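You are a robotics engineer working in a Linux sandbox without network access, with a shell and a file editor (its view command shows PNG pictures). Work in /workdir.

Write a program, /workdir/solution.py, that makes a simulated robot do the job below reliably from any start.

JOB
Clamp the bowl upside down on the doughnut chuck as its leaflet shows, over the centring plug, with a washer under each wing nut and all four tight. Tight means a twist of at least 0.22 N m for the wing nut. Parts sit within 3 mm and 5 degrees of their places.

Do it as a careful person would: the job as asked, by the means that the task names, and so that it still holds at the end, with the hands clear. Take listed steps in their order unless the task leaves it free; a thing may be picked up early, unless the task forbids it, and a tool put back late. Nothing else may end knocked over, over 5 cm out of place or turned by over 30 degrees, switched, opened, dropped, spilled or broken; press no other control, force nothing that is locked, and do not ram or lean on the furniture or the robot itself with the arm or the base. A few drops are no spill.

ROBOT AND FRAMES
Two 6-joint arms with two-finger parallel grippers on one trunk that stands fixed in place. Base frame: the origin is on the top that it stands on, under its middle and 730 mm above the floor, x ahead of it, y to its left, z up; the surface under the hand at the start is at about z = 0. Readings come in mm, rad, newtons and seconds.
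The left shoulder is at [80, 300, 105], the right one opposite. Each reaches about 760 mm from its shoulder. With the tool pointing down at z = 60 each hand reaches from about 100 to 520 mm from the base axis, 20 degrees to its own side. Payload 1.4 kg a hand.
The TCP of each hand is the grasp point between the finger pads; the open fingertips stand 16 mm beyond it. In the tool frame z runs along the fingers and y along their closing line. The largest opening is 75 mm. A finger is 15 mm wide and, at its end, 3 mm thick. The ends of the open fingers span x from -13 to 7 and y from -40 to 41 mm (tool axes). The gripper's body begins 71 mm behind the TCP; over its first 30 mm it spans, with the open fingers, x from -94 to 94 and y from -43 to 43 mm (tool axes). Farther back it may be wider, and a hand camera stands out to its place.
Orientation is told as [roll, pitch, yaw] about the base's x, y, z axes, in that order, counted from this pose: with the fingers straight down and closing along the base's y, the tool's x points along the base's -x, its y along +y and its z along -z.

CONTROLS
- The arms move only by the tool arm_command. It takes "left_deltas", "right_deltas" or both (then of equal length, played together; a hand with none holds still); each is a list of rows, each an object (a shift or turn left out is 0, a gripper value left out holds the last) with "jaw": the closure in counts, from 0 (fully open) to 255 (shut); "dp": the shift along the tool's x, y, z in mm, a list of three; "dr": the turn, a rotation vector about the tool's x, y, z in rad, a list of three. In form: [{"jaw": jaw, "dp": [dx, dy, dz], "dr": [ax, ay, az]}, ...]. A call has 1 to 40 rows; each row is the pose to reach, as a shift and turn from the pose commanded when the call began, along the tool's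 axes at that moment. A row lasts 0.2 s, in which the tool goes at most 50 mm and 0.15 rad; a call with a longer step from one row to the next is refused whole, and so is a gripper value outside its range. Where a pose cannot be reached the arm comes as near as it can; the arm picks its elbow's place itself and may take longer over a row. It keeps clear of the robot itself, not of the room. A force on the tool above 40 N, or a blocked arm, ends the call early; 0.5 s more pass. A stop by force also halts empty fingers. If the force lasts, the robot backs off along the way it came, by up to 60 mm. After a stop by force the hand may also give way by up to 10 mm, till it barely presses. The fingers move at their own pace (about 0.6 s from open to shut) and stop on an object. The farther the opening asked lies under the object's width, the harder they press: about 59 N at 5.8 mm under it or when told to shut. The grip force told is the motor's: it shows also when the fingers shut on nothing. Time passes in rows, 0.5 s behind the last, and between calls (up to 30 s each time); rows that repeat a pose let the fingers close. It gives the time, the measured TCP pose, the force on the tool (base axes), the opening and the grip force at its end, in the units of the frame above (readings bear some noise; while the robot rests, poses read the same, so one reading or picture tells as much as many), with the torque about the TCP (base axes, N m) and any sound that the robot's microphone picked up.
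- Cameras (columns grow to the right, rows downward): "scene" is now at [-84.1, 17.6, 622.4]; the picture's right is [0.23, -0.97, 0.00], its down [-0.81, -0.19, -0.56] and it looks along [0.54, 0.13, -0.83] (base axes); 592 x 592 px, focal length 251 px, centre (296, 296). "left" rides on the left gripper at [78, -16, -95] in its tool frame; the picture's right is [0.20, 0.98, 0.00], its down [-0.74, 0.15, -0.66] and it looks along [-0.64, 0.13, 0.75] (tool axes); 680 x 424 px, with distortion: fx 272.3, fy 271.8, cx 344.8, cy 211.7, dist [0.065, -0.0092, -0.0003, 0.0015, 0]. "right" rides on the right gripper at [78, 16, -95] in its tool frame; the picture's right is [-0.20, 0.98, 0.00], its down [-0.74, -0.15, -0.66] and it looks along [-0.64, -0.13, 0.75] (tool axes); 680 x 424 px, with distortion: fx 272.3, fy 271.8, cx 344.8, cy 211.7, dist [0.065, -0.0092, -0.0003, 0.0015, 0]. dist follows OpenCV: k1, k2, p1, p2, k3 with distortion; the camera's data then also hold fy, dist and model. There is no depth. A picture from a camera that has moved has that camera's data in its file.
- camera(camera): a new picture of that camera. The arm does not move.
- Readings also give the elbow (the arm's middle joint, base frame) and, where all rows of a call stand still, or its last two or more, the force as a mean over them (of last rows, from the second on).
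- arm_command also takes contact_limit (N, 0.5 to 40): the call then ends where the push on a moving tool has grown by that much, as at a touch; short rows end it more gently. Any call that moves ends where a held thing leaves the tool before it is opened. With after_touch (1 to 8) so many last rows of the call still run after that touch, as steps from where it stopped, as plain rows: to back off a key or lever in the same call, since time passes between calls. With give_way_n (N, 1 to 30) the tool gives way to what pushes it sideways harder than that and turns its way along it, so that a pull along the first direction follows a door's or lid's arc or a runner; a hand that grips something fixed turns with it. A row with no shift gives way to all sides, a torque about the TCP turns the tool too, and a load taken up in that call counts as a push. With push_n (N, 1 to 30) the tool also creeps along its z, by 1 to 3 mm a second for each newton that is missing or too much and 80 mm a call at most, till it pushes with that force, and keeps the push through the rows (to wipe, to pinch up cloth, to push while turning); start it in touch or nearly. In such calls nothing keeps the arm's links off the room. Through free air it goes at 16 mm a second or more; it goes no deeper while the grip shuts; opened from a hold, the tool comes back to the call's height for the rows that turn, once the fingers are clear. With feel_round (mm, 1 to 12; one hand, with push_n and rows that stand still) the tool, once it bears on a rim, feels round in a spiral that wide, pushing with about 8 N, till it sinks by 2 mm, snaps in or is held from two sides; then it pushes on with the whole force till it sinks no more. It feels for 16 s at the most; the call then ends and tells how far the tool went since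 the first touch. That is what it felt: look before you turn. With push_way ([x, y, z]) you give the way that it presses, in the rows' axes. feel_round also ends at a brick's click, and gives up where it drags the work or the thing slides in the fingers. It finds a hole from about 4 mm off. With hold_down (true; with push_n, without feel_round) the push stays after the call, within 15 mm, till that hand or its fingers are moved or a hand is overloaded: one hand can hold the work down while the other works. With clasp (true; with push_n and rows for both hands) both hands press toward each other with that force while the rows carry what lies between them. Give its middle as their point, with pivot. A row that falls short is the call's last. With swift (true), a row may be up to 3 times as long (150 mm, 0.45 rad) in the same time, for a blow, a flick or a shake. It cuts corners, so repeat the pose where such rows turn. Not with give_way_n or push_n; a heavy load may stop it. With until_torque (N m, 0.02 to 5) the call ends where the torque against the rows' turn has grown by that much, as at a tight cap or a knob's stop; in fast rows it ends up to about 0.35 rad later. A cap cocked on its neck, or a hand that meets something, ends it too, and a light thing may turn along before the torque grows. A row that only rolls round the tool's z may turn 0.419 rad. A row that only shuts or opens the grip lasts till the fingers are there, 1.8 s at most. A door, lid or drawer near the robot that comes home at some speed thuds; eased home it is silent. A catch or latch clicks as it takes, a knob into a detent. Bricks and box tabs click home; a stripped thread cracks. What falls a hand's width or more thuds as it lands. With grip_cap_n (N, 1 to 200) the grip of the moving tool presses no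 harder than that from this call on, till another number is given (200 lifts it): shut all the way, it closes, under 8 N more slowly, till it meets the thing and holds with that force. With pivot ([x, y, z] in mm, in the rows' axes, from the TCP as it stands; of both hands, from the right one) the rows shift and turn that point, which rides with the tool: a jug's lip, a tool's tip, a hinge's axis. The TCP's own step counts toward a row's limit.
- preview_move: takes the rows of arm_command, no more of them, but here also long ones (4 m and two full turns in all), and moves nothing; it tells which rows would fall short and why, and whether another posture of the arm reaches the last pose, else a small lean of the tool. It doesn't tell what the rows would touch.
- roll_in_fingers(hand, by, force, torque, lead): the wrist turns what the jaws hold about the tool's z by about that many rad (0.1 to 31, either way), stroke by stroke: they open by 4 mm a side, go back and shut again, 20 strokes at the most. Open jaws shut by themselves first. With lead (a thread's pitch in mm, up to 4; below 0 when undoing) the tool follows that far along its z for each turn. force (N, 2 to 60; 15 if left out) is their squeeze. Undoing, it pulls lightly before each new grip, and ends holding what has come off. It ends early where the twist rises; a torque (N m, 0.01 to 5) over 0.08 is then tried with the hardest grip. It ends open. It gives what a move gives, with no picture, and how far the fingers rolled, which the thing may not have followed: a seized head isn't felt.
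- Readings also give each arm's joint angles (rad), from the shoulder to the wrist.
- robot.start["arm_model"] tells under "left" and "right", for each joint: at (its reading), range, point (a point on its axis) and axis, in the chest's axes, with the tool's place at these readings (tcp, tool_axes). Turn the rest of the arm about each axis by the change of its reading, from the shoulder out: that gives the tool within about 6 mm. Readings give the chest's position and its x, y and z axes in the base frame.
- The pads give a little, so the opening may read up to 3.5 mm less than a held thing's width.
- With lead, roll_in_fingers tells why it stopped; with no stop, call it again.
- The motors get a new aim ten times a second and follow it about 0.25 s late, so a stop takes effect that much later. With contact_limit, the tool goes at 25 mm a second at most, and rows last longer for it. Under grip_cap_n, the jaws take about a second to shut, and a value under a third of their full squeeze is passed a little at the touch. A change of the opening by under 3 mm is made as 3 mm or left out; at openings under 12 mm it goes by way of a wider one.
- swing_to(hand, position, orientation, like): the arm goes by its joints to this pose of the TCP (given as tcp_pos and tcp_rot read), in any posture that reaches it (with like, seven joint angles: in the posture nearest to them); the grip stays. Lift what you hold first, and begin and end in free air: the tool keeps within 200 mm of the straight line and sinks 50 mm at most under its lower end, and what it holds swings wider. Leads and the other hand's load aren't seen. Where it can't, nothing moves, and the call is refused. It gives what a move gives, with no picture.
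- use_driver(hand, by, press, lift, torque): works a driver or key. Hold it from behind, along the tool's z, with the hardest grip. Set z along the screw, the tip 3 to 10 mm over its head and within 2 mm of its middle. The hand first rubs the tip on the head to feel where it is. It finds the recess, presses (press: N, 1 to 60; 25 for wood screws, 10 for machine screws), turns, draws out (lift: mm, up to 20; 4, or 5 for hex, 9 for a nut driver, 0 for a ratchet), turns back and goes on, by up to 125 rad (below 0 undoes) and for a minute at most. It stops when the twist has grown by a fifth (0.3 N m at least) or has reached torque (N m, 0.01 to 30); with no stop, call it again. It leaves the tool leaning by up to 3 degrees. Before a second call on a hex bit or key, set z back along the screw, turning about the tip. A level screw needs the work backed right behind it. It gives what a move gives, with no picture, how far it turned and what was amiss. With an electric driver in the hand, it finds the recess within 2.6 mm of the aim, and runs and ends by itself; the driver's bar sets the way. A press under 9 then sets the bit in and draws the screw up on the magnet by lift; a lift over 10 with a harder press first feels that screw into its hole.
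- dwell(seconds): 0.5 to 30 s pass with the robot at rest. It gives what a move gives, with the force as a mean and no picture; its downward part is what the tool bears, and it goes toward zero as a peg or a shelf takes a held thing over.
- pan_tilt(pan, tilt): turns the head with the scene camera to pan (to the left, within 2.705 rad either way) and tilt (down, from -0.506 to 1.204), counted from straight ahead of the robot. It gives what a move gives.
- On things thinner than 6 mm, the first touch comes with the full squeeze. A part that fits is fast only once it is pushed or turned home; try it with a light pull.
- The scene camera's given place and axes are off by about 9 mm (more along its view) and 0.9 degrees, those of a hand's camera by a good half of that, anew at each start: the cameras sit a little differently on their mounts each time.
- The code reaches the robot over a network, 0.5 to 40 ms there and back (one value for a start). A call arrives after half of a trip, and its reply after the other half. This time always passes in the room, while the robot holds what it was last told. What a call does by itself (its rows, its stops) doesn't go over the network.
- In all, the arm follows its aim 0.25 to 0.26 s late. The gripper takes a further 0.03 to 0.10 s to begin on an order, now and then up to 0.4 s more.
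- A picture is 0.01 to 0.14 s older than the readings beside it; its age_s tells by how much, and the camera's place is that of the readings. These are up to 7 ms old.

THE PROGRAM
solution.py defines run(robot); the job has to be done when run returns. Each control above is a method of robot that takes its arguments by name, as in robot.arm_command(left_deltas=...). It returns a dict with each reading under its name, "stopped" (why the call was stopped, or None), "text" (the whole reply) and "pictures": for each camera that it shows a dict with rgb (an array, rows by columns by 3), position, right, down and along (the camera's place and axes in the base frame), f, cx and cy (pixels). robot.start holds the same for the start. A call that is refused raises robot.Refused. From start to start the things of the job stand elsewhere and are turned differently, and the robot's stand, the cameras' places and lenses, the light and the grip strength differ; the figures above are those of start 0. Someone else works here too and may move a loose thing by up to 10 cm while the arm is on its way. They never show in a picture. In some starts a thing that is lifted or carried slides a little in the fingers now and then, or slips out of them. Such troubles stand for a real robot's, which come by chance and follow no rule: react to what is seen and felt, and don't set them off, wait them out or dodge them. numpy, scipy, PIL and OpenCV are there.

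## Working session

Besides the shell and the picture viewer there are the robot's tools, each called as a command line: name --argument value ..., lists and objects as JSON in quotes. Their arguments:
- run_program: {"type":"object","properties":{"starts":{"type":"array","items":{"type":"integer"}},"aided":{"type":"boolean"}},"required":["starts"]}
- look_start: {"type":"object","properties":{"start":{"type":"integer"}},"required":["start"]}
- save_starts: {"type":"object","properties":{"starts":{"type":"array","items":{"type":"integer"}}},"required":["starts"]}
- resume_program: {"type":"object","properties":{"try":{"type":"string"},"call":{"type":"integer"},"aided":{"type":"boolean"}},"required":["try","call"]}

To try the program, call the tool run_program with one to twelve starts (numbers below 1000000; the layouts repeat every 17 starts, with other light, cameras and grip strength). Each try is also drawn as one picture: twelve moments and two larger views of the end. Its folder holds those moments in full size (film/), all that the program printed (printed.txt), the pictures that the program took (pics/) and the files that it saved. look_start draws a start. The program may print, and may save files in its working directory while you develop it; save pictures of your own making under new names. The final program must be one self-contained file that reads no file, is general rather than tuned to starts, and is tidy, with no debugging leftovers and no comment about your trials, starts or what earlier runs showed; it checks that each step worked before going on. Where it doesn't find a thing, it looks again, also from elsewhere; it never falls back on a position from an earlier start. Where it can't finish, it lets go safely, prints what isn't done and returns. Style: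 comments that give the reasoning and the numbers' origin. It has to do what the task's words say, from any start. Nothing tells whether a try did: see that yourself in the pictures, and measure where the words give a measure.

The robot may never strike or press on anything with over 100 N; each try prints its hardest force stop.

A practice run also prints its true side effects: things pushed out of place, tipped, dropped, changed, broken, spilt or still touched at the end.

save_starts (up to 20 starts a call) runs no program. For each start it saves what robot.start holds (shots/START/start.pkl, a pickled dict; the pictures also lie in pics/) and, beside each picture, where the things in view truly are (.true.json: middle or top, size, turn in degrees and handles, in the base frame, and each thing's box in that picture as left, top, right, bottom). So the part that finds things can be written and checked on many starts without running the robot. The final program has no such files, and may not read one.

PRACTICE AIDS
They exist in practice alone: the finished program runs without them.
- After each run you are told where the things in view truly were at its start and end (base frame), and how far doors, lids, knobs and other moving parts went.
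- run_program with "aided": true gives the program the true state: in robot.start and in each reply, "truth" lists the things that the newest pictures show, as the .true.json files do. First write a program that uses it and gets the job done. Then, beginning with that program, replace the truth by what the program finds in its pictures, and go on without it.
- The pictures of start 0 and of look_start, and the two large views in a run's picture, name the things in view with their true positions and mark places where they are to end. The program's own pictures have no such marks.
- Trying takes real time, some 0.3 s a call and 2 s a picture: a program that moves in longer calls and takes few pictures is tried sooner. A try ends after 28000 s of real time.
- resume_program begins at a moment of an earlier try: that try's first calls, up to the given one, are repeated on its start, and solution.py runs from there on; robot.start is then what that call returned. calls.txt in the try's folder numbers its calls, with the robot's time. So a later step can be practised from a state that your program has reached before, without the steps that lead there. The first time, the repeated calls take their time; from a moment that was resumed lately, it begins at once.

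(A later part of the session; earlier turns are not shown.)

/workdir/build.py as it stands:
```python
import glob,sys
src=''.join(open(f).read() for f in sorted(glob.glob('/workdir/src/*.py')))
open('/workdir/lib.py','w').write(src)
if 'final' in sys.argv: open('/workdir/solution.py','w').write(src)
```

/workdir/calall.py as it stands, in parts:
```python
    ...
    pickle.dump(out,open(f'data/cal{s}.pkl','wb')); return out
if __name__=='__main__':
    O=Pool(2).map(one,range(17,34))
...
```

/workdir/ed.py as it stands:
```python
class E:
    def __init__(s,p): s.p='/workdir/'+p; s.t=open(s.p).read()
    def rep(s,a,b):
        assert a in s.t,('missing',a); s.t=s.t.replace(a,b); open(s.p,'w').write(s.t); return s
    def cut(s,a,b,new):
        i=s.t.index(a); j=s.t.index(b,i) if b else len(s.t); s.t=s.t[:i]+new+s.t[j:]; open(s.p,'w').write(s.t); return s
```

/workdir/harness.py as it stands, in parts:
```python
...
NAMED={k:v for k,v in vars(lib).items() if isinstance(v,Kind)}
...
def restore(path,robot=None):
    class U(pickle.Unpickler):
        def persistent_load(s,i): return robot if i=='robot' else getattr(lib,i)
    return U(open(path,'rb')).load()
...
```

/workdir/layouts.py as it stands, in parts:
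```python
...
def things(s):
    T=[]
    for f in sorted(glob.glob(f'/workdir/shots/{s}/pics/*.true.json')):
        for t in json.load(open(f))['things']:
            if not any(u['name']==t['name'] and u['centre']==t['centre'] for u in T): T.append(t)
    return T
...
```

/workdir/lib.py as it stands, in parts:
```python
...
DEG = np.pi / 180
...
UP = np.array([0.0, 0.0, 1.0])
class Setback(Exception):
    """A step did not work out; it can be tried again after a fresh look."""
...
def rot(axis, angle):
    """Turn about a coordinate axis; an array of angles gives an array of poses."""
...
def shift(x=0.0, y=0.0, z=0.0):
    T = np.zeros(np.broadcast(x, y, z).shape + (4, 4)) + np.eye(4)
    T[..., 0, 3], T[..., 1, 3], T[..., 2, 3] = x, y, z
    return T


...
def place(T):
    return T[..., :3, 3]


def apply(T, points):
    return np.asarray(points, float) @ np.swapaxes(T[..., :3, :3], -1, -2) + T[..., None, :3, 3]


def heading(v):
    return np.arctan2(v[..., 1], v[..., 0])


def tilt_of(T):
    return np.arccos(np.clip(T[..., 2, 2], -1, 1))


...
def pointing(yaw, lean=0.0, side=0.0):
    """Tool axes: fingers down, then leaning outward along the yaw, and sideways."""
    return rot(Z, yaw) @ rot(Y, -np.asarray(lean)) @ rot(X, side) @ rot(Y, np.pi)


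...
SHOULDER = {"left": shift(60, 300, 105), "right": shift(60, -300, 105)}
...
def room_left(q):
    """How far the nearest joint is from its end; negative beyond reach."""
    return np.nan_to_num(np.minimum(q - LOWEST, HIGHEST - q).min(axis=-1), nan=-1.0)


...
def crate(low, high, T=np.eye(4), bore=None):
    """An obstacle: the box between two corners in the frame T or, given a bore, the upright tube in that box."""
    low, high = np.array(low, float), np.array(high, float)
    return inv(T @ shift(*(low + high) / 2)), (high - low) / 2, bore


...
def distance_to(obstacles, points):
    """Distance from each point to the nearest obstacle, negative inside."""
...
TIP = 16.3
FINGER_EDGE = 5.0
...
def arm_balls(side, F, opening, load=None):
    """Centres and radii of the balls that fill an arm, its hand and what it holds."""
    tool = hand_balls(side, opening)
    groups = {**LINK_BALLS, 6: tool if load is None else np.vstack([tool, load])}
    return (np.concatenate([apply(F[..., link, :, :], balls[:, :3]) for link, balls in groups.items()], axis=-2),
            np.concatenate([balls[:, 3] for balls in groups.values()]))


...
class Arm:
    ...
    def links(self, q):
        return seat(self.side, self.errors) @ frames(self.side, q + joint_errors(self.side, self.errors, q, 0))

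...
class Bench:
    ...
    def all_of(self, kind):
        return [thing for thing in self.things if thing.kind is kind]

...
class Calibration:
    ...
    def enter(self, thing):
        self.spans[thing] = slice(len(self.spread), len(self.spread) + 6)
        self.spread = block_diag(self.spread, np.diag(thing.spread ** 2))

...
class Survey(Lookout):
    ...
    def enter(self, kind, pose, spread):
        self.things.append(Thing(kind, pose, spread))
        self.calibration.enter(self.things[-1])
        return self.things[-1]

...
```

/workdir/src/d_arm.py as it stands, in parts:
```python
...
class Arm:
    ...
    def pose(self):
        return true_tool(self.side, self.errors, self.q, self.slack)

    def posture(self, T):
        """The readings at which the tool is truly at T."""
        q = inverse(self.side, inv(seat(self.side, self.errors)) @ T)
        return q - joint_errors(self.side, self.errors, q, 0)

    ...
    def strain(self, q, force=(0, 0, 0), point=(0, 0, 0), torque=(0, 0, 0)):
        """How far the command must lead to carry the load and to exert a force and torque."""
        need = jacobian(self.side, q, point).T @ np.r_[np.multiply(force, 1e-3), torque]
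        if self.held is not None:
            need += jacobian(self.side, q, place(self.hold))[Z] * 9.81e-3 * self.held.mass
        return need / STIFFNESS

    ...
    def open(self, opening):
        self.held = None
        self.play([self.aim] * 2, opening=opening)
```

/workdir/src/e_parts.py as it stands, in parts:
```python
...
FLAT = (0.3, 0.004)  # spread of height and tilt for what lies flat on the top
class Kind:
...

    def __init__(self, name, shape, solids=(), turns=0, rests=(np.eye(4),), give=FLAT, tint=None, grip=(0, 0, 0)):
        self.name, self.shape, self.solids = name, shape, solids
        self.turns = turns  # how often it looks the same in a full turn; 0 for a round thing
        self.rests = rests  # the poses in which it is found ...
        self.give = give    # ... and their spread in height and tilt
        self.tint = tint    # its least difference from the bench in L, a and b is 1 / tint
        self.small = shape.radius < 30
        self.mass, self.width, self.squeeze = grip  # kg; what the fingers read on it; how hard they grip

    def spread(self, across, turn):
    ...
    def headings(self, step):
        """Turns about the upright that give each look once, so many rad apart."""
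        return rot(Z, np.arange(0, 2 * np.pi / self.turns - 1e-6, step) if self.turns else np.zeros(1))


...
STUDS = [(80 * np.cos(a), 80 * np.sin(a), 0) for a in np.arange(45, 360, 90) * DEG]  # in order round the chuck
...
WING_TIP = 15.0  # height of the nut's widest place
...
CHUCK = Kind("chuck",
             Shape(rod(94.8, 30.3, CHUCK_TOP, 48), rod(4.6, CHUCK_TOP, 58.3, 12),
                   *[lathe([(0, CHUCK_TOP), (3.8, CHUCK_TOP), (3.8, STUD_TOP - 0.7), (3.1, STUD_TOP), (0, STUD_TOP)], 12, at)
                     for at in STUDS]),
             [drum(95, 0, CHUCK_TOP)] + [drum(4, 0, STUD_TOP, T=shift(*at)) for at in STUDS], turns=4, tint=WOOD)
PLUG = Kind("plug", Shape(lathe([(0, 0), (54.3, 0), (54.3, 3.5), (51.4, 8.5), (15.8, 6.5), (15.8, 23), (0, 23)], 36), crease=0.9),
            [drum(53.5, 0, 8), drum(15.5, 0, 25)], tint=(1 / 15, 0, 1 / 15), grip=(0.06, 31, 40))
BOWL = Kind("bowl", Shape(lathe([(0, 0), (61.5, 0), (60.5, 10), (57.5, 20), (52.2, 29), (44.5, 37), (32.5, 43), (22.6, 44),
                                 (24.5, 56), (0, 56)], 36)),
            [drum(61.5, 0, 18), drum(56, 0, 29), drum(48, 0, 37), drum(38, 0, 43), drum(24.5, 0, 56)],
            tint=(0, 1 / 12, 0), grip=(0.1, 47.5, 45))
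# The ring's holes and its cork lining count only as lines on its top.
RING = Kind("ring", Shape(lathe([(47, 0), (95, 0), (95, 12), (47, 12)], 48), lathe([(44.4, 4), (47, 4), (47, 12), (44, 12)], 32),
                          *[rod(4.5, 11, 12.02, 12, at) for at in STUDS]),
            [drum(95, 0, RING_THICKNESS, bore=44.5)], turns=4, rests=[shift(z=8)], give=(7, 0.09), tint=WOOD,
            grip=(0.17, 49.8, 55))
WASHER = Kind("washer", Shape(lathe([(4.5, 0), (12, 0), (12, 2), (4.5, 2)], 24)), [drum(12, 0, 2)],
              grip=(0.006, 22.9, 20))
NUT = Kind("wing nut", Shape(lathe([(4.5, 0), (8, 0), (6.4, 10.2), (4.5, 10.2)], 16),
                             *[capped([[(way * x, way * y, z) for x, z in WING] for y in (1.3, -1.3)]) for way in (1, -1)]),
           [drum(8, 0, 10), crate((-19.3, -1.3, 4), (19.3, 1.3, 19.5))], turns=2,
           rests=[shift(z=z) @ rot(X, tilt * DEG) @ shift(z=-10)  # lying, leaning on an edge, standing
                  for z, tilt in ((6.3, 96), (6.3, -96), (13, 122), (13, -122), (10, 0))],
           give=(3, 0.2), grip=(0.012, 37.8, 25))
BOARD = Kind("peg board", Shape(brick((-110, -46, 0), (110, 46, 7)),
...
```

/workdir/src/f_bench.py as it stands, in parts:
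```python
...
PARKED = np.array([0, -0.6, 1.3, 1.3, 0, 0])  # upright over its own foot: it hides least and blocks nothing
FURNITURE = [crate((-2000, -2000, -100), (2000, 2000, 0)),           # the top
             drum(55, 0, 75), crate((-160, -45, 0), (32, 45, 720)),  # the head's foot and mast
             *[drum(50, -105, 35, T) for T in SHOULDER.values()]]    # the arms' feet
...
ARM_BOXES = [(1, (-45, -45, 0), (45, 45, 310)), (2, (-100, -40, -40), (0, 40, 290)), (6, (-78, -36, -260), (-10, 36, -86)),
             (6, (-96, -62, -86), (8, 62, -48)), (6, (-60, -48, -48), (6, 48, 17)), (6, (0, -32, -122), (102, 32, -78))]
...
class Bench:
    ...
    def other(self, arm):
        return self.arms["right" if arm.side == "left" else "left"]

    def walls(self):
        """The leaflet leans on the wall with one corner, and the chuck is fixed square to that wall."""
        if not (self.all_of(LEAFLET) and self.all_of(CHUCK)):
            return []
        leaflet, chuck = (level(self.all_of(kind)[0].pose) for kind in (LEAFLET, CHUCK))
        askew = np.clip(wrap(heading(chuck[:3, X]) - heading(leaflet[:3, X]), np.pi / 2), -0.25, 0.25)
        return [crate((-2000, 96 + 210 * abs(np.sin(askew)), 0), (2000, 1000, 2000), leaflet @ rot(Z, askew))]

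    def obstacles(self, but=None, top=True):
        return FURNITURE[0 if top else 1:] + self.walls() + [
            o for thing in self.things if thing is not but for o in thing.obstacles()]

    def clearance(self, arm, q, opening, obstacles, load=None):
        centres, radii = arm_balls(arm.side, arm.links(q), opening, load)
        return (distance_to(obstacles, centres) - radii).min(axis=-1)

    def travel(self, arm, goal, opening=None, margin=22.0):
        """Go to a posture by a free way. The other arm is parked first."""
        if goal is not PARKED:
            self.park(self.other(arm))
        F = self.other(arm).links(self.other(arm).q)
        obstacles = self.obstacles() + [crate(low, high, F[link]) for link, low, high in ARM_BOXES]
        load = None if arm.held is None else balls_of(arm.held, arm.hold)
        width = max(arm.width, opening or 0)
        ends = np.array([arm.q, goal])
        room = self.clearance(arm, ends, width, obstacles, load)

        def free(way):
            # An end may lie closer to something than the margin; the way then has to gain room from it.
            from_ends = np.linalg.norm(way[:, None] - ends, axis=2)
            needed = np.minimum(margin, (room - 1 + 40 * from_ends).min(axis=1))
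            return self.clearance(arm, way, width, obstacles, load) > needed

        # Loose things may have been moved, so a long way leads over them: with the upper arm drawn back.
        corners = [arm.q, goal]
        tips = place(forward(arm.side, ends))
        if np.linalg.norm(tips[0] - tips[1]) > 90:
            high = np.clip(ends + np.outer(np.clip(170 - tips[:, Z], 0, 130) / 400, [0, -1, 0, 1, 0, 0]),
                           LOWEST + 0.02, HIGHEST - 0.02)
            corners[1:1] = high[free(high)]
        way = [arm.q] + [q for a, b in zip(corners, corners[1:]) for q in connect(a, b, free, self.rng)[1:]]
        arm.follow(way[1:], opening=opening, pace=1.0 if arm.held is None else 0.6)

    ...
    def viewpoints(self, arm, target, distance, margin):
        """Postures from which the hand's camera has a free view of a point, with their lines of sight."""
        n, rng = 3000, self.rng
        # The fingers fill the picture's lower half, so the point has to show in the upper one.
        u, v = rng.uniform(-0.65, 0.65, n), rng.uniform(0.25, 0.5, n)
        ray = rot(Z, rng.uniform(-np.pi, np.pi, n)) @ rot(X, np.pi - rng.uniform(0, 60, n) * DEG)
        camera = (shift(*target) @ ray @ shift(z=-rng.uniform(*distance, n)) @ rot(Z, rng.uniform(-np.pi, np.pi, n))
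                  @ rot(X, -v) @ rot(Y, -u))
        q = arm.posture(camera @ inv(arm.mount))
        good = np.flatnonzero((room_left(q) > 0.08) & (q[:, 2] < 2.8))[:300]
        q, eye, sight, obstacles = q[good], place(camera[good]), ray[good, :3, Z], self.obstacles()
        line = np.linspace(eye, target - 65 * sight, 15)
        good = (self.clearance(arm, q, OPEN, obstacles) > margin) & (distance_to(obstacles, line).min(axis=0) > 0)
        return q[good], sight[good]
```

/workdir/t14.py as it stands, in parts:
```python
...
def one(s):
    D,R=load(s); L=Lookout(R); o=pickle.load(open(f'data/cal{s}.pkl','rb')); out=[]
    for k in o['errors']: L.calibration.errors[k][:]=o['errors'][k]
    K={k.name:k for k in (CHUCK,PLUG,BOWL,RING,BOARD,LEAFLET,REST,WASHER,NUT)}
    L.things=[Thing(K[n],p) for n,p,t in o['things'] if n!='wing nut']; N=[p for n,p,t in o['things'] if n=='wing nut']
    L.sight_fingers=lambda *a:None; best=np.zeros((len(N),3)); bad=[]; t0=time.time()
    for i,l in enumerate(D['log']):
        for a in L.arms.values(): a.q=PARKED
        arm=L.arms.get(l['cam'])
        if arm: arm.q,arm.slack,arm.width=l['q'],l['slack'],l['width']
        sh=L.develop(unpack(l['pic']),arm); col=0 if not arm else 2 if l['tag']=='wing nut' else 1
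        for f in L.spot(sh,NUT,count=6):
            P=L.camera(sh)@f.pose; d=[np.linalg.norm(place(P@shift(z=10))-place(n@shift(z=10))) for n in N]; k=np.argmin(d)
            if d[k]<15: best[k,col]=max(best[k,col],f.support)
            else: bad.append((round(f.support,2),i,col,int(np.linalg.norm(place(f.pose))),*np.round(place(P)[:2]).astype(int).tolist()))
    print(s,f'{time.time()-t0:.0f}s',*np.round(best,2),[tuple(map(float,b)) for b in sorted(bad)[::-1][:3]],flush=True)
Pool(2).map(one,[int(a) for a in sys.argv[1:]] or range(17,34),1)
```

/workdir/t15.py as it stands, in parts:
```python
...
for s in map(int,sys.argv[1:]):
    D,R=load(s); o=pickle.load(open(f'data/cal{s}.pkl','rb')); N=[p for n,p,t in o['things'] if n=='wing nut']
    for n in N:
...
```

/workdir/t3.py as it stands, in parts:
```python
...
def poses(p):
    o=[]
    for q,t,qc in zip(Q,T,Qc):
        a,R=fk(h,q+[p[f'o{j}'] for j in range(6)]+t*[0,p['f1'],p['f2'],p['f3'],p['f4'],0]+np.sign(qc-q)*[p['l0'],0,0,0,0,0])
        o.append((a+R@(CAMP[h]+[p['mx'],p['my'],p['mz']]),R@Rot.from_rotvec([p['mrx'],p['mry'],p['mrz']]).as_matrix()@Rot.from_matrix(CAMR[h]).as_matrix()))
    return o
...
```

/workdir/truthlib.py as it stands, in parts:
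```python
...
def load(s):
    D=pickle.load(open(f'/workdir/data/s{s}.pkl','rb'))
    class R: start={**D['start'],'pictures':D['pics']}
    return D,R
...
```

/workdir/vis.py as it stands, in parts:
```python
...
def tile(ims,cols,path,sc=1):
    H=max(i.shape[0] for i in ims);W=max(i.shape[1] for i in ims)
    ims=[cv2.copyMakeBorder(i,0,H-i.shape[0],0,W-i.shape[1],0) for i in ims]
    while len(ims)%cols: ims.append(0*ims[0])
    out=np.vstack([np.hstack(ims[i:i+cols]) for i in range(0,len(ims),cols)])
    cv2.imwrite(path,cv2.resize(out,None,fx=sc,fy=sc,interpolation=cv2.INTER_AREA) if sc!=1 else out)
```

run_program --starts '[18,20]' --aided true

```text
start 18: the program crashed; ended at 36 s after 8 calls; force stops 0; side effects: none; picture: runs/019_start18/film.png
truly, at the start (base frame, mm): centring plug middle [123.0, -471.0, 13.0], turned 173.0 degrees; turned bowl middle [340.0, -511.0, 28.0], turned -156.0 degrees; plywood clamp ring middle [500.0, 144.0, 21.0], turned -91.0 degrees; steel washer middle [272.0, 286.0, 19.0], turned -115.0 degrees; steel washer middle [248.0, 236.0, 19.0], turned -115.0 degrees; steel washer middle [224.0, 185.0, 19.0], turned -115.0 degrees; steel washer middle [200.0, 134.0, 19.0], turned -115.0 degrees; wing nut middle [121.0, 121.0, 6.0], turned -104.0 degrees; wing nut middle [262.0, -11.0, 6.0], turned -82.0 degrees; wing nut middle [498.0, -33.0, 6.0], turned -71.0 degrees; wing nut middle [382.0, -132.0, 6.0], turned 132.0 degrees; ring rest middle [493.0, 198.0, 8.0], turned -96.0 degrees; long peg board middle [257.0, 200.0, 11.0], turned -115.0 degrees; chuck leaflet middle [584.0, -410.0, 133.0], turned -90.0 degrees
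truly, at the end (base frame, mm): centring plug middle [123.0, -471.0, 13.0], turned 173.0 degrees; turned bowl middle [340.0, -511.0, 28.0], turned -156.0 degrees; plywood clamp ring middle [500.0, 144.0, 21.0], turned -91.0 degrees; steel washer middle [272.0, 286.0, 19.0], turned -115.0 degrees; steel washer middle [248.0, 236.0, 19.0], turned -115.0 degrees; steel washer middle [224.0, 185.0, 19.0], turned -115.0 degrees; steel washer middle [200.0, 134.0, 19.0], turned -115.0 degrees; wing nut middle [121.0, 121.0, 6.0], turned -104.0 degrees; wing nut middle [262.0, -11.0, 6.0], turned -82.0 degrees; wing nut middle [498.0, -33.0, 6.0], turned -71.0 degrees; wing nut middle [382.0, -132.0, 6.0], turned 132.0 degrees; long peg board middle [257.0, 200.0, 11.0], turned -115.0 degrees; ring rest middle [493.0, 198.0, 8.0], turned -96.0 degrees
6 overview ['leafl', 'ring', 'chuck', 'peg b', 'bowl'] 31s
Traceback (most recent call last):
  File "solution.py", line 7, in run
    for a in j.arms.values(): j.calibrate(a)
                              ~~~~~~~~~~~^^^
  File "/workdir/lib.py", line 1372, in calibrate
    shot = self.look(arm)
  File "/workdir/harness.py", line 43, in g
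    if after: after(s,r,*a,**k)
              ~~~~~^^^^^^^^^^^^
  File "/workdir/harness.py", line 55, in looked
    log('look',shot.eye.name,*[f'{t.kind.name[:5]} {f.merit:.2f}' for t,f in shot.fits.items()],'| miss',*[t.kind.name[:5] for t in s.things if t.misses],sep=' ')
    ~~~^^^^^^^^^^^^^^^^^^^^^^^^^^^^^^^^^^^^^^^^^^^^^^^^^^^^^^^^^^^^^^^^^^^^^^^^^^^^^^^^^^^^^^^^^^^^^^^^^^^^^^^^^^^^^^^^^^^^^^^^^^^^^^^^^^^^^^^^^^^^^^^^^^^^^^^^^^^
TypeError: log() got an unexpected keyword argument 'sep'

start 20: the program crashed; ended at 36 s after 8 calls; force stops 0; side effects: none; picture: runs/019_start20/film.png
truly, at the start (base frame, mm): centring plug middle [198.0, -36.0, 13.0], turned -139.0 degrees; turned bowl middle [306.0, -425.0, 28.0], turned -10.0 degrees; plywood clamp ring middle [603.0, 261.0, 17.0], turned -151.0 degrees; steel washer middle [314.0, 321.0, 19.0], turned -95.0 degrees; steel washer middle [310.0, 265.0, 19.0], turned -95.0 degrees; steel washer middle [305.0, 210.0, 19.0], turned -95.0 degrees; steel washer middle [300.0, 154.0, 19.0], turned -95.0 degrees; wing nut middle [217.0, 177.0, 6.0], turned 155.0 degrees; wing nut middle [503.0, 81.0, 6.0], turned -175.0 degrees; wing nut middle [356.0, 335.0, 14.0], turned 65.0 degrees; wing nut middle [394.0, 245.0, 10.0], turned -97.0 degrees; long peg board middle [331.0, 235.0, 11.0], turned -95.0 degrees; chuck leaflet middle [608.0, -266.0, 133.0], turned -91.0 degrees; ring rest middle [584.0, 328.0, 8.0], turned -121.0 degrees; turned spindle middle [413.0, -700.0, 21.0], turned -90.0 degrees; acorn finial middle [267.0, -686.0, 13.0], turned -90.0 degrees
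truly, at the end (base frame, mm): centring plug middle [198.0, -36.0, 13.0], turned -139.0 degrees; turned bowl middle [306.0, -425.0, 28.0], turned -10.0 degrees; plywood clamp ring middle [603.0, 261.0, 17.0], turned -151.0 degrees; steel washer middle [314.0, 321.0, 19.0], turned -95.0 degrees; steel washer middle [310.0, 265.0, 19.0], turned -95.0 degrees; steel washer middle [305.0, 210.0, 19.0], turned -95.0 degrees; steel washer middle [300.0, 154.0, 19.0], turned -95.0 degrees; wing nut middle [217.0, 177.0, 6.0], turned 155.0 degrees; wing nut middle [503.0, 81.0, 6.0], turned -175.0 degrees; wing nut middle [356.0, 335.0, 14.0], turned 65.0 degrees; wing nut middle [394.0, 245.0, 10.0], turned -97.0 degrees; long peg board middle [331.0, 235.0, 11.0], turned -95.0 degrees; ring rest middle [584.0, 328.0, 8.0], turned -121.0 degrees
6 overview ['leafl', 'ring', 'chuck', 'peg b', 'bowl', 'plug'] 31s
Traceback (most recent call last):
  File "solution.py", line 7, in run
    for a in j.arms.values(): j.calibrate(a)
                              ~~~~~~~~~~~^^^
  File "/workdir/lib.py", line 1372, in calibrate
    shot = self.look(arm)
  File "/workdir/harness.py", line 43, in g
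    if after: after(s,r,*a,**k)
              ~~~~~^^^^^^^^^^^^
  File "/workdir/harness.py", line 55, in looked
    log('look',shot.eye.name,*[f'{t.kind.name[:5]} {f.merit:.2f}' for t,f in shot.fits.items()],'| miss',*[t.kind.name[:5] for t in s.things if t.misses],sep=' ')
    ~~~^^^^^^^^^^^^^^^^^^^^^^^^^^^^^^^^^^^^^^^^^^^^^^^^^^^^^^^^^^^^^^^^^^^^^^^^^^^^^^^^^^^^^^^^^^^^^^^^^^^^^^^^^^^^^^^^^^^^^^^^^^^^^^^^^^^^^^^^^^^^^^^^^^^^^^^^^^^
TypeError: log() got an unexpected keyword argument 'sep'
```

```bash
cd /workdir && sed -i "s/,sep=' ')/)/" harness.py
```

```text
(no output)
```

run_program --starts '[18,20]' --aided true

```text
start 18: the program ran to its end; ended at 52 s after 14 calls; force stops 0; side effects: none; picture: runs/020_start18/film.png
truly, at the start (base frame, mm): centring plug middle [123.0, -471.0, 13.0], turned 173.0 degrees; turned bowl middle [340.0, -511.0, 28.0], turned -156.0 degrees; plywood clamp ring middle [500.0, 144.0, 21.0], turned -91.0 degrees; steel washer middle [272.0, 286.0, 19.0], turned -115.0 degrees; steel washer middle [248.0, 236.0, 19.0], turned -115.0 degrees; steel washer middle [224.0, 185.0, 19.0], turned -115.0 degrees; steel washer middle [200.0, 134.0, 19.0], turned -115.0 degrees; wing nut middle [121.0, 121.0, 6.0], turned -104.0 degrees; wing nut middle [262.0, -11.0, 6.0], turned -82.0 degrees; wing nut middle [498.0, -33.0, 6.0], turned -71.0 degrees; wing nut middle [382.0, -132.0, 6.0], turned 132.0 degrees; ring rest middle [493.0, 198.0, 8.0], turned -96.0 degrees; long peg board middle [257.0, 200.0, 11.0], turned -115.0 degrees; chuck leaflet middle [584.0, -410.0, 133.0], turned -90.0 degrees
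truly, at the end (base frame, mm): centring plug middle [123.0, -471.0, 13.0], turned 173.0 degrees; turned bowl middle [340.0, -511.0, 28.0], turned -156.0 degrees; plywood clamp ring middle [500.0, 144.0, 21.0], turned -91.0 degrees; steel washer middle [272.0, 286.0, 19.0], turned -115.0 degrees; steel washer middle [248.0, 236.0, 19.0], turned -115.0 degrees; steel washer middle [224.0, 185.0, 19.0], turned -115.0 degrees; steel washer middle [200.0, 134.0, 19.0], turned -115.0 degrees; wing nut middle [121.0, 121.0, 6.0], turned -104.0 degrees; wing nut middle [262.0, -11.0, 6.0], turned -82.0 degrees; wing nut middle [498.0, -33.0, 6.0], turned -71.0 degrees; wing nut middle [382.0, -132.0, 6.0], turned 132.0 degrees; ring rest middle [493.0, 198.0, 8.0], turned -96.0 degrees; long peg board middle [257.0, 200.0, 11.0], turned -115.0 degrees
6 overview ['leafl', 'ring', 'chuck', 'peg b', 'bowl'] 31s
14 SETBACK no free way for the arm
14 56s robot 52s leaf6.4/0 ring3.8/4 peg 1.8/2 bowl3.1/0

start 20: the program ran to its end; ended at 239 s after 68 calls; force stops 0; side effects: none; picture: runs/020_start20/film.png
truly, at the start (base frame, mm): centring plug middle [198.0, -36.0, 13.0], turned -139.0 degrees; turned bowl middle [306.0, -425.0, 28.0], turned -10.0 degrees; plywood clamp ring middle [603.0, 261.0, 17.0], turned -151.0 degrees; steel washer middle [314.0, 321.0, 19.0], turned -95.0 degrees; steel washer middle [310.0, 265.0, 19.0], turned -95.0 degrees; steel washer middle [305.0, 210.0, 19.0], turned -95.0 degrees; steel washer middle [300.0, 154.0, 19.0], turned -95.0 degrees; wing nut middle [217.0, 177.0, 6.0], turned 155.0 degrees; wing nut middle [503.0, 81.0, 6.0], turned -175.0 degrees; wing nut middle [356.0, 335.0, 14.0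], turned 65.0 degrees; wing nut middle [394.0, 245.0, 10.0], turned -97.0 degrees; long peg board middle [331.0, 235.0, 11.0], turned -95.0 degrees; chuck leaflet middle [608.0, -266.0, 133.0], turned -91.0 degrees; ring rest middle [584.0, 328.0, 8.0], turned -121.0 degrees; turned spindle middle [413.0, -700.0, 21.0], turned -90.0 degrees; acorn finial middle [267.0, -686.0, 13.0], turned -90.0 degrees
truly, at the end (base frame, mm): centring plug middle [198.0, -36.0, 13.0], turned -139.0 degrees; turned bowl middle [306.0, -425.0, 28.0], turned -10.0 degrees; plywood clamp ring middle [603.0, 261.0, 17.0], turned -151.0 degrees; steel washer middle [314.0, 321.0, 19.0], turned -95.0 degrees; steel washer middle [310.0, 265.0, 19.0], turned -95.0 degrees; steel washer middle [305.0, 210.0, 19.0], turned -95.0 degrees; steel washer middle [300.0, 154.0, 19.0], turned -95.0 degrees; wing nut middle [217.0, 177.0, 6.0], turned 155.0 degrees; wing nut middle [503.0, 81.0, 6.0], turned -175.0 degrees; wing nut middle [356.0, 335.0, 14.0], turned 65.0 degrees; wing nut middle [394.0, 245.0, 10.0], turned -97.0 degrees; long peg board middle [331.0, 235.0, 11.0], turned -95.0 degrees; ring rest middle [584.0, 328.0, 8.0], turned -121.0 degrees
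6 overview ['leafl', 'ring', 'chuck', 'peg b', 'bowl', 'plug'] 31s
68 199s robot 239s leaf5.1/5 ring1.5/11 peg 1.1/12 bowl1.1/4 plug1.2/10 wash1.1/4 wash0.7/5 wash0.7/4 wash0.9/4 wing2.0/2 wing1.9/2 wing1.1/4 wing1.6/2
```

```bash
cd /workdir; cut -c1-170 runs/020_start18/log.txt
```

```text
6 adopt leaflet 0.54 [ 600.79 -401.19  133.  ]
6 adopt ring 0.80 [506.86 151.81  13.56]
6 adopt chuck 0.78 [ 306.42 -282.95    0.01]
6 adopt peg board 0.74 [259.29 202.33  11.  ]
6 adopt bowl 0.82 [ 343.02 -512.74   28.  ]
6 overview ['leafl', 'ring', 'chuck', 'peg b', 'bowl'] 31s
8 look left ring 0.78 peg b 0.80 | miss
10 look left ring 0.78 peg b 0.63 | miss
12 look left ring 0.70 | miss
14 look left ring 0.70 | miss
14 SETBACK no free way for the arm
14 56s robot 52s leaf6.4/0 ring3.8/4 peg 1.8/2 bowl3.1/0
```

```bash
cd /workdir && python3 - <<'EOF'
from ed import E
e=E('src/f_bench.py')
e.cut('    def obstacles(self, but=None','    def clearance','''    def obstacles(self, arm=None, but=None, top=True):
        """All that is in the way; for an arm, also the other one, which is parked while it works."""
        found = FURNITURE[0 if top else 1:] + self.walls()
        if arm:
            found += [crate(low, high, self.other(arm).links(PARKED)[link]) for link, low, high in ARM_BOXES]
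        return found + [o for thing in self.things if thing is not but for o in thing.obstacles()]

''')
e.rep('''        F = self.other(arm).links(self.other(arm).q)
        obstacles = self.obstacles() + [crate(low, high, F[link]) for link, low, high in ARM_BOXES]
''','''        obstacles = self.obstacles(arm)
''')
e.rep('ray[good, :3, Z], self.obstacles()','ray[good, :3, Z], self.obstacles(arm)')
EOF
python3 build.py; cut -c1-150 runs/020_start20/log.txt | tail -32; cat > t16.py <<'EOF'
from harness import *
j=restore('runs/020_start18/st/end.pkl'); a=j.arms['left']
for t in j.things:
    q,s=j.viewpoints(a,t.middle,(230,320),50); print(t.kind.name,len(q))
EOF
python3 t16.py
```

```text
38 close look washer [305.54 209.9   18.17]
40 look left peg b 0.80 ring 0.67 washe 0.72 washe 0.86 washe 0.75 | miss
40 find wing nut
40 search wing nut
42 look left peg b 0.81 ring 0.71 washe 0.90 washe 0.89 | miss
42 adopt wing nut 0.75 [219.   176.59  11.58]
42 close look wing nut [506.99  69.5    6.12]
45 look right ring 0.78 | miss
45 adopt wing nut 0.77 [504.67  79.88   6.59]
45 search wing nut
48 look left | miss
48 adopt wing nut 0.54 [357.77 334.58   7.16]
48 search wing nut
50 look left chuck 0.84 peg b 0.72 plug 0.74 | miss
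50 search wing nut
52 look left washe 0.88 | miss
52 search wing nut
54 look left ring 0.66 | miss
54 search wing nut
56 look left | miss
56 search wing nut
59 look right chuck 0.83 peg b 0.69 plug 0.69 | miss
59 search wing nut
62 look left peg b 0.88 ring 0.66 washe 0.93 washe 0.94 washe 0.86 wing  0.44 | miss
62 close look wing nut [396.45 244.93  -0.09]
64 look left peg b 0.81 washe 0.88 washe 0.90 washe 0.87 washe 0.86 wing  0.61 wing  0.61 | miss
64 adopt wing nut 0.48 [394.97 245.12   9.81]
64 close look wing nut [505.43  69.46   7.23]
66 look left wing  0.72 | miss
66 close look wing nut [394.94 244.98  -0.2 ]
68 look left ring 0.74 washe 0.73 washe 0.85 wing  0.38 wing  0.46 | miss
68 199s robot 239s leaf5.1/5 ring1.5/11 peg 1.1/12 bowl1.1/4 plug1.2/10 wash1.1/4 wash0.7/5 wash0.7/4 wash0.9/4 wing2.0/2 wing1.9/2 wing1.1/4 wing1.6/
leaflet 0
ring 161
chuck 28
peg board 108
bowl 0
```

```bash
cd /workdir && python3 - <<'EOF'
from ed import E
e=E('src/e_parts.py')
e.rep("give=FLAT, tint=None, grip=(0, 0, 0)):","give=FLAT, tint=None):")
e.rep("        self.mass, self.width, self.squeeze = grip  # kg; what the fingers read on it; how hard they grip\n","")
e.rep(", grip=(0.06, 31, 40))",")").rep(", grip=(0.1, 47.5, 45))",")").rep(",\n            grip=(0.17, 49.8, 55))",")").rep(",\n              grip=(0.006, 22.9, 20))",")").rep(", grip=(0.012, 37.8, 25))",")")
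e.rep("tint=(0, 1 / 12, 0))","tint=(0, 1 / 12, 0))")
e.t+='''

def pinch(leans, depth):
    """Tool poses that close along y on the origin, with the fingers' lowest corner so deep below it."""
    leans = np.asarray(leans) * DEG
    along = np.clip(leans / 0.5, -1, 1) * FINGER_EDGE  # the point of the fingers' end that lies under the origin
    lowest = (FINGER_EDGE - np.abs(along)) * np.abs(np.sin(leans))
    return shift(z=lowest - depth) @ pointing(0, leans) @ shift(-along, 0, -TIP)


# grasps: tool poses in the thing's frame; width: what the fingers read on it; opening: how wide they
# come to it; squeeze in N; mass in kg.
Grip = collections.namedtuple("Grip", "grasps width opening squeeze mass")
LEANS = np.arange(-20, 71, 7.5)
ACROSS_WINGS = rot(Z, np.pi / 2)
GRIPS = {
    PLUG: Grip(shift(z=18) @ pinch(LEANS, 7.5), 31, 52, 40, 0.06),   # by its knob
    BOWL: Grip(shift(z=52) @ pinch(LEANS, 6.5), 47.5, 68, 45, 0.1),  # by its foot
    # By its wall, between two holes and either way round. Fingers that reached deeper would meet the bowl.
    RING: Grip(np.vstack([rot(Z, a * DEG) @ shift(0, 69.7, 9) @ rot(Z, way) @ pinch(LEANS, 4.5)
                          for a in (-22, -11, 0, 11, 22) for way in (0, np.pi)]), 49.8, 68, 55, 0.17),
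    WASHER: Grip(shift(z=1) @ pinch(LEANS, 3), 22.9, 36, 20, 0.006),
    # By the tips of its wings: first the grasps from above for one that stands, then those for one that lies.
    NUT: Grip(np.vstack([shift(z=WING_TIP) @ ACROSS_WINGS @ pinch(LEANS, 11)]
                        + [shift(z=WING_TIP) @ rot(X, tilt * DEG) @ ACROSS_WINGS @ pinch(np.arange(-35, 46, 8), 5.5)
                           for tilt in (96, -96)]), 37.8, 52, 25, 0.012)}
'''
e.rep('def pinch','def pinch')
E('src/d_arm.py').rep('self.held.mass','GRIPS[self.held].mass')
EOF
cat > src/k_plan.py <<'EOF'


# ---------------------------------------------------------------- choosing hands and grasps

# A place to put a thing or to take it from: its poses there, how high the hand comes straight down,
# and the cost of each pose.
Stop = collections.namedtuple("Stop", "poses rise extra")
Leg = collections.namedtuple("Leg", "cost arm thing take grasp put")  # put: None for the thing's own place
STRIDE = 15 * DEG
ROUND = rot(Z, -STRIDE * np.arange(24))  # clockwise from above, as a nut goes on
RISE = 40.0
RELAY = 2.5  # the cost of putting a thing down on the way; a lean of 30 degrees costs 0.5 at each end


def alike(kind):
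    """The turns of a thing that change nothing."""
    return ROUND[::24 // kind.turns] if kind.turns else ROUND


def lowered(kind, poses, height=0.0):
    """Poses shifted so that the thing's lowest point is at that height."""
    return shift(z=height - apply(poses, kind.shape.corners)[..., Z].min(axis=-1)) @ poses


class Planner(Survey):
    """Finds the cheapest way to bring a thing to its place, if need be by putting it down and taking it anew."""

    def costs(self, arm, tools, rise, opening, but=None):
        """The cost of coming straight down to each tool pose; infinite where it cannot be done."""
        cost = np.full(tools.shape[:-2], np.inf)
        lean = np.pi - tilt_of(tools)
        near = (lean < 80 * DEG) & (np.linalg.norm(place(tools) - place(SHOULDER[arm.side]), axis=-1) < 790)
        q = arm.posture(np.stack([tools[near], shift(z=rise) @ tools[near]]))
        room = room_left(q).min(axis=0)
        near[near] = fine = room > 0.035
        if fine.any():
            centres, radii = arm_balls(arm.side, arm.links(q[0, fine]), opening)
            # The fingertips may touch what they stand over; the bulkier a part, the farther it has to stay off.
            clear = distance_to(self.obstacles(arm, but), centres + 3.5 * UP) - 1.35 * radii
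            bulk = np.maximum(clear[:, radii > 4].min(axis=1), 0)
            cost[near] = np.where(clear.min(axis=1) > 0, 0.03 / room[fine] + 3 / (bulk + 2) + 0.5 * (lean[near] / 0.52) ** 2, np.inf)
        return cost

    def table(self, kind, stop, grasps, but=None):
        """Costs by arm, pose and grasp."""
        tools = stop.poses[:, None] @ grasps
        return np.array([self.costs(arm, tools, stop.rise, GRIPS[kind].opening, but) + np.reshape(stop.extra, (-1, 1))
                         for arm in self.arms.values()])

    def free_spots(self, kind, count):
        """Roomy spots on the bench. The top is convex, so it lies under all that is between the things and the robot's feet."""
        known = [place(thing.guess)[:2] for thing in self.calibration.spans if isinstance(thing, Thing) and thing.sights]
        bounds = ConvexHull(known + [place(T)[:2] for T in SHOULDER.values()]).equations
        spots = np.array(list(itertools.product(range(130, 640, 20), range(-500, 501, 20), [0.0])))
        room = np.minimum.reduce([distance_to(self.obstacles(top=False), spots + 5 * UP),
                                  20 - (spots[:, :2] @ bounds[:, :2].T + bounds[:, 2]).max(axis=1) + kind.shape.radius,
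                                  *[np.linalg.norm(spots - place(T) * [1, 1, 0], axis=1) - 130 for T in SHOULDER.values()]])
        merit, chosen = np.minimum(room - kind.shape.radius, 70) - 0.08 * np.abs(spots[:, Y]), []
        merit[room < kind.shape.radius + 10] = -np.inf
        while len(chosen) < count and merit.max() > -np.inf:
            chosen.append(spots[np.argmax(merit)])
            merit[np.linalg.norm(spots - chosen[-1], axis=1) < (70 if kind.small else 45)] = -np.inf
        return chosen

    def hubs(self, kind, count):
        """Ways to rest a thing on the bench, as pairs of stops: to put it there, and to take it again."""
        pairs = []
        for spot in self.free_spots(kind, count):
            for turn in kind.headings(2 * STRIDE):
                upright = shift(*spot) @ turn @ alike(kind)
                if kind is not NUT:
                    pairs.append([Stop(upright, RISE, 0)] * 2)
                    continue
                # No hand can turn a nut by the 96 degrees from lying to standing without meeting the
                # bench, but a nut that is let go up to 24 degrees askew falls back on its foot.
                tilts = np.repeat([-24, -16, -8, 0, 8, 16, 24], 2) * DEG
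                askew = lowered(NUT, np.tile(upright, (7, 1, 1)) @ rot(X, tilts))
                pairs.append([Stop(askew, RISE, 8 * tilts ** 2), Stop(upright, RISE, 0)])
                pairs += [[Stop(shift(*spot) @ turn @ rest @ alike(NUT), RISE, 0)] * 2 for rest in NUT.rests[:2]]
        return pairs

    def plan(self, things, goal_costs):
        """The first leg of the cheapest way for one of these things. goal_costs are by arm and grasp."""
        kind = things[0].kind
        grasps, arms = GRIPS[kind].grasps, list(self.arms.values())
        takes = np.array([self.table(kind, Stop(thing.pose @ alike(kind), RISE, 0), grasps, thing) for thing in things])
        for count in (0, 8, 40):
            hubs = self.hubs(kind, count)
            onward = goal_costs[None]
            if hubs:
                puts = [self.table(kind, put, grasps) for put, _ in hubs]
                down = np.array([table.min(axis=1) for table in puts])
                up = np.array([(table if put is take else self.table(kind, take, grasps)).min(axis=1)
                               for table, (put, take) in zip(puts, hubs)])
                for _ in range(3):
                    value = RELAY + (up + onward.min(axis=0)).min(axis=(1, 2))
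                    onward = np.vstack([goal_costs[None], down + value[:, None, None]])
            total = takes + onward.min(axis=0)[:, None]
            which, a, turn, g = np.unravel_index(np.argmin(total), total.shape)
            if total.min() < (np.inf if count else 2 * RELAY):
                hub = np.argmin(onward[:, a, g]) - 1
                put = None if hub < 0 else hubs[hub][0].poses[np.argmin(puts[hub][a, :, g])]
                return Leg(total.min(), arms[a], things[which], alike(kind)[turn], grasps[g], put)
        raise Setback(f"no way to bring the {kind.name} to its place")
EOF
python3 build.py; cat > t17.py <<'EOF'
# offline planner test on all layouts
from harness import *
from multiprocessing import Pool
def world(s):
    D,R=load(s); L=Planner(R); o=pickle.load(open(f'data/cal{s}.pkl','rb'))
    for k in o['errors']: L.calibration.errors[k][:]=o['errors'][k]
    K={k.name:k for k in NAMED.values()}
    for n,p,t in o['things']: L.enter(K[n],p,np.ones(6)).sights=[1]
    return L
def runs(c):  # feasible strides from each start
    ok=np.isfinite(c); return np.cumprod([np.roll(ok,-k,axis=1) for k in range(13)],axis=0).sum(0)-1
def one(s):
    L=world(s); C=L.all_of(CHUCK)[0].pose; out=[]; t0=time.time()
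    jobs=[(PLUG,(0,0,0),48,68),(BOWL,(0,0,0),48,68),(RING,(0,0,0),86,34)]+[(WASHER,S,95,27) for S in STUDS]+[(NUT,S,104.5,18) for S in STUDS]
    for kind,S,z,rise in jobs:
        at=C@shift(S[0],S[1],z); G=GRIPS[kind].grasps; c=L.table(kind,Stop(at@(ROUND if kind is NUT else alike(kind)),rise,0),G); txt=''
        if kind is NUT:
            r=runs(c); c=np.where(r>=3,c+(12-r)*.5,np.inf); txt=f'[{r.max()*15}]'
        try:
            for _ in range(5):
                leg=L.plan([t for t in L.all_of(kind) if not t.done],c.min(1)); L.things.remove(leg.thing)
                T=leg.thing.pose@leg.take@leg.grasp; a=list(L.arms.values()).index(leg.arm)
                if leg.put is None:
                    txt+=f'{leg.arm.side[0].upper()}{180-tilt_of(T)/DEG:.0f}>{180-tilt_of(at@leg.grasp)/DEG:.0f}'; break
                P=leg.put; txt+=f'{leg.arm.side[0]}{180-tilt_of(T)/DEG:.0f}>{180-tilt_of(P@leg.grasp)/DEG:.0f}'+(f't{tilt_of(P)/DEG:.0f}' if kind is NUT else '')+','
                if kind is NUT and tilt_of(P)<.6: P=shift(*place(P)[:2])@rot(Z,heading(P[:3,0]))
                L.enter(kind,P,np.ones(6))
        except Setback: txt+='FAIL'; [L.things.remove(t) for t in [t for t in L.all_of(kind) if not t.done][:1]]
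        L.enter(kind,C@shift(S[0],S[1],{RING:80,WASHER:92}.get(kind,z)),np.ones(6)).done=True; out.append(txt)
    print(s%17,f'{time.time()-t0:.0f}s',*out[:3],'|',*out[3:7],'|',*out[7:],flush=True)
if __name__=='__main__': Pool(2).map(one,[int(a) for a in sys.argv[1:]] or range(17,34),1)
EOF
export OMP_NUM_THREADS=1 OPENBLAS_NUM_THREADS=1; timeout 570 python3 t17.py 20 21
```

```text
3 10s R10>10 R10>10 L19>25 | R17>18 L18>18 L32>33 l3>2,R10>10 | [150]L33>32 [180]L34>62 [180]l37>35t24,R2>2 [150]l5>13t96,r45>35t16,R10>10
4 17s R10>10 R10>10 R10>10 | R10>10 R3>3 R2>3 R5>5 | [180]l45>35t16,R2>2 [180]r45>35t16,R2>2 [180]l24>46t24,R2>2 [150]FAIL
```

```bash
cd /workdir && sed -i 's/r=runs(c); c=np.where/c[:,:,len(LEANS):]=np.inf; r=runs(c); c=np.where/' t17.py && export OMP_NUM_THREADS=1 OPENBLAS_NUM_THREADS=1; timeout 570 python3 t17.py | sort -n
```

```text
0 26s FAIL FAIL L40>48 | L40>40 L47>48 FAIL FAIL | [120]R25>70 [105]r7>5t96,R26>70 [15]FAIL [30]FAIL
1 12s R2>3 R10>10 R35>40 | R5>5 R17>18 R33>33 R40>40 | [180]l45>35t16,R2>2 [180]r45>35t16,R2>2 [180]l38>35t24,R2>2 [180]r3>3t96,l45>35t16,R2>2
2 14s R2>2 R10>10 L20>25 | R5>5 R12>13 R32>32 L32>32 | [180]L34>63 [180]l37>35t24,R2>3 [180]l5>5t96,r45>35t16,R2>3 [180]l33>35t96,r45>35t16,R2>3
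3 12s R10>10 R10>10 L19>25 | R17>18 L18>18 L32>33 l3>2,R10>10 | [150]L33>32 [180]L34>62 [180]l37>35t24,R2>2 [150]l5>13t96,r45>35t16,R10>10
4 20s R10>10 R10>10 R10>10 | R10>10 R3>3 R2>3 R5>5 | [180]l45>35t16,R2>2 [180]r45>35t16,R2>2 [180]l24>46t24,R2>2 [150]FAIL
5 15s R2>2 R10>10 R2>2 | R5>5 R10>10 R5>5 R20>20 | [180]l37>35t24,R2>2 [60]l45>35t16,R17>17 [180]l32>46t16,R2>2 [180]r34>45t16,R2>2
6 18s R10>10 R10>10 L19>25 | L13>13 R32>32 R47>47 L25>25 | [180]L25>70 [180]l38>35t24,R2>3 [165]l6>5t96,l34>46t16,R10>10 [150]l6>13t96,L34>63
7 15s R10>10 R10>10 L19>25 | R25>25 L17>18 L32>33 R47>48 | [150]L34>62 [180]L25>70 [180]l38>35t24,R2>2 [180]l3>3t96,l45>35t16,R2>2
8 15s R10>10 R18>18 L24>25 | L20>20 L12>12 L33>33 R47>48 | [150]L26>70 [180]L33>63 [180]l5>5t96,R34>63 [150]l28>27t96,l34>46t16,R10>10
9 15s R10>10 R10>10 L16>25 | R10>10 L17>17 R20>20 R32>32 | [150]L31>62 [180]L26>70 [180]l21>21t96,R34>62 [180]r3>3t96,l45>35t16,R2>2
10 15s R10>10 R10>10 L19>25 | L25>25 L17>18 R20>20 R40>40 | [150]L34>62 [180]L32>62 [180]l44>35t16,R2>2 [180]l5>5t96,l34>46t16,R2>2
11 14s R2>2 R10>10 R48>55 | R2>2 R2>2 R5>5 R5>5 | [180]l44>35t16,R2>3 [180]l45>35t16,R2>3 [180]r38>35t24,R2>3 [180]r5>5t96,r45>35t16,R2>3
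12 18s R10>10 R10>10 L25>25 | L32>33 L18>18 L32>33 R40>40 | [150]L26>70 [180]r44>35t16,R2>2 [180]l5>5t96,R34>62 [165]l8>21t96,r45>35t16,R10>10
13 12s R18>17 R63>62 R10>10 | R18>17 R10>10 R18>17 R25>25 | [135]R26>70 [180]r45>35t16,R2>2 [135]l45>35t16,R25>25 [105]l38>35t24,R33>32
14 14s R3>3 R10>10 R2>3 | R5>5 R3>3 R10>10 R17>18 | [180]l37>35t24,R2>2 [180]l37>35t24,R2>2 [180]l25>46t24,R2>2 [180]r5>5t96,l45>35t16,R2>2
15 27s r32>33,L48>48 FAIL L42>47 | FAIL L32>33 R47>48 FAIL | [30]FAIL [120]L25>70 [105]L25>70 [15]FAIL
16 15s R3>3 R10>10 R5>5 | R5>5 R2>3 R10>10 R3>3 | [180]l37>35t24,R2>2 [180]r37>35t24,R2>2 [180]r4>5t96,r45>35t16,R2>2 [180]r19>19t96,r45>35t16,R2>2
```

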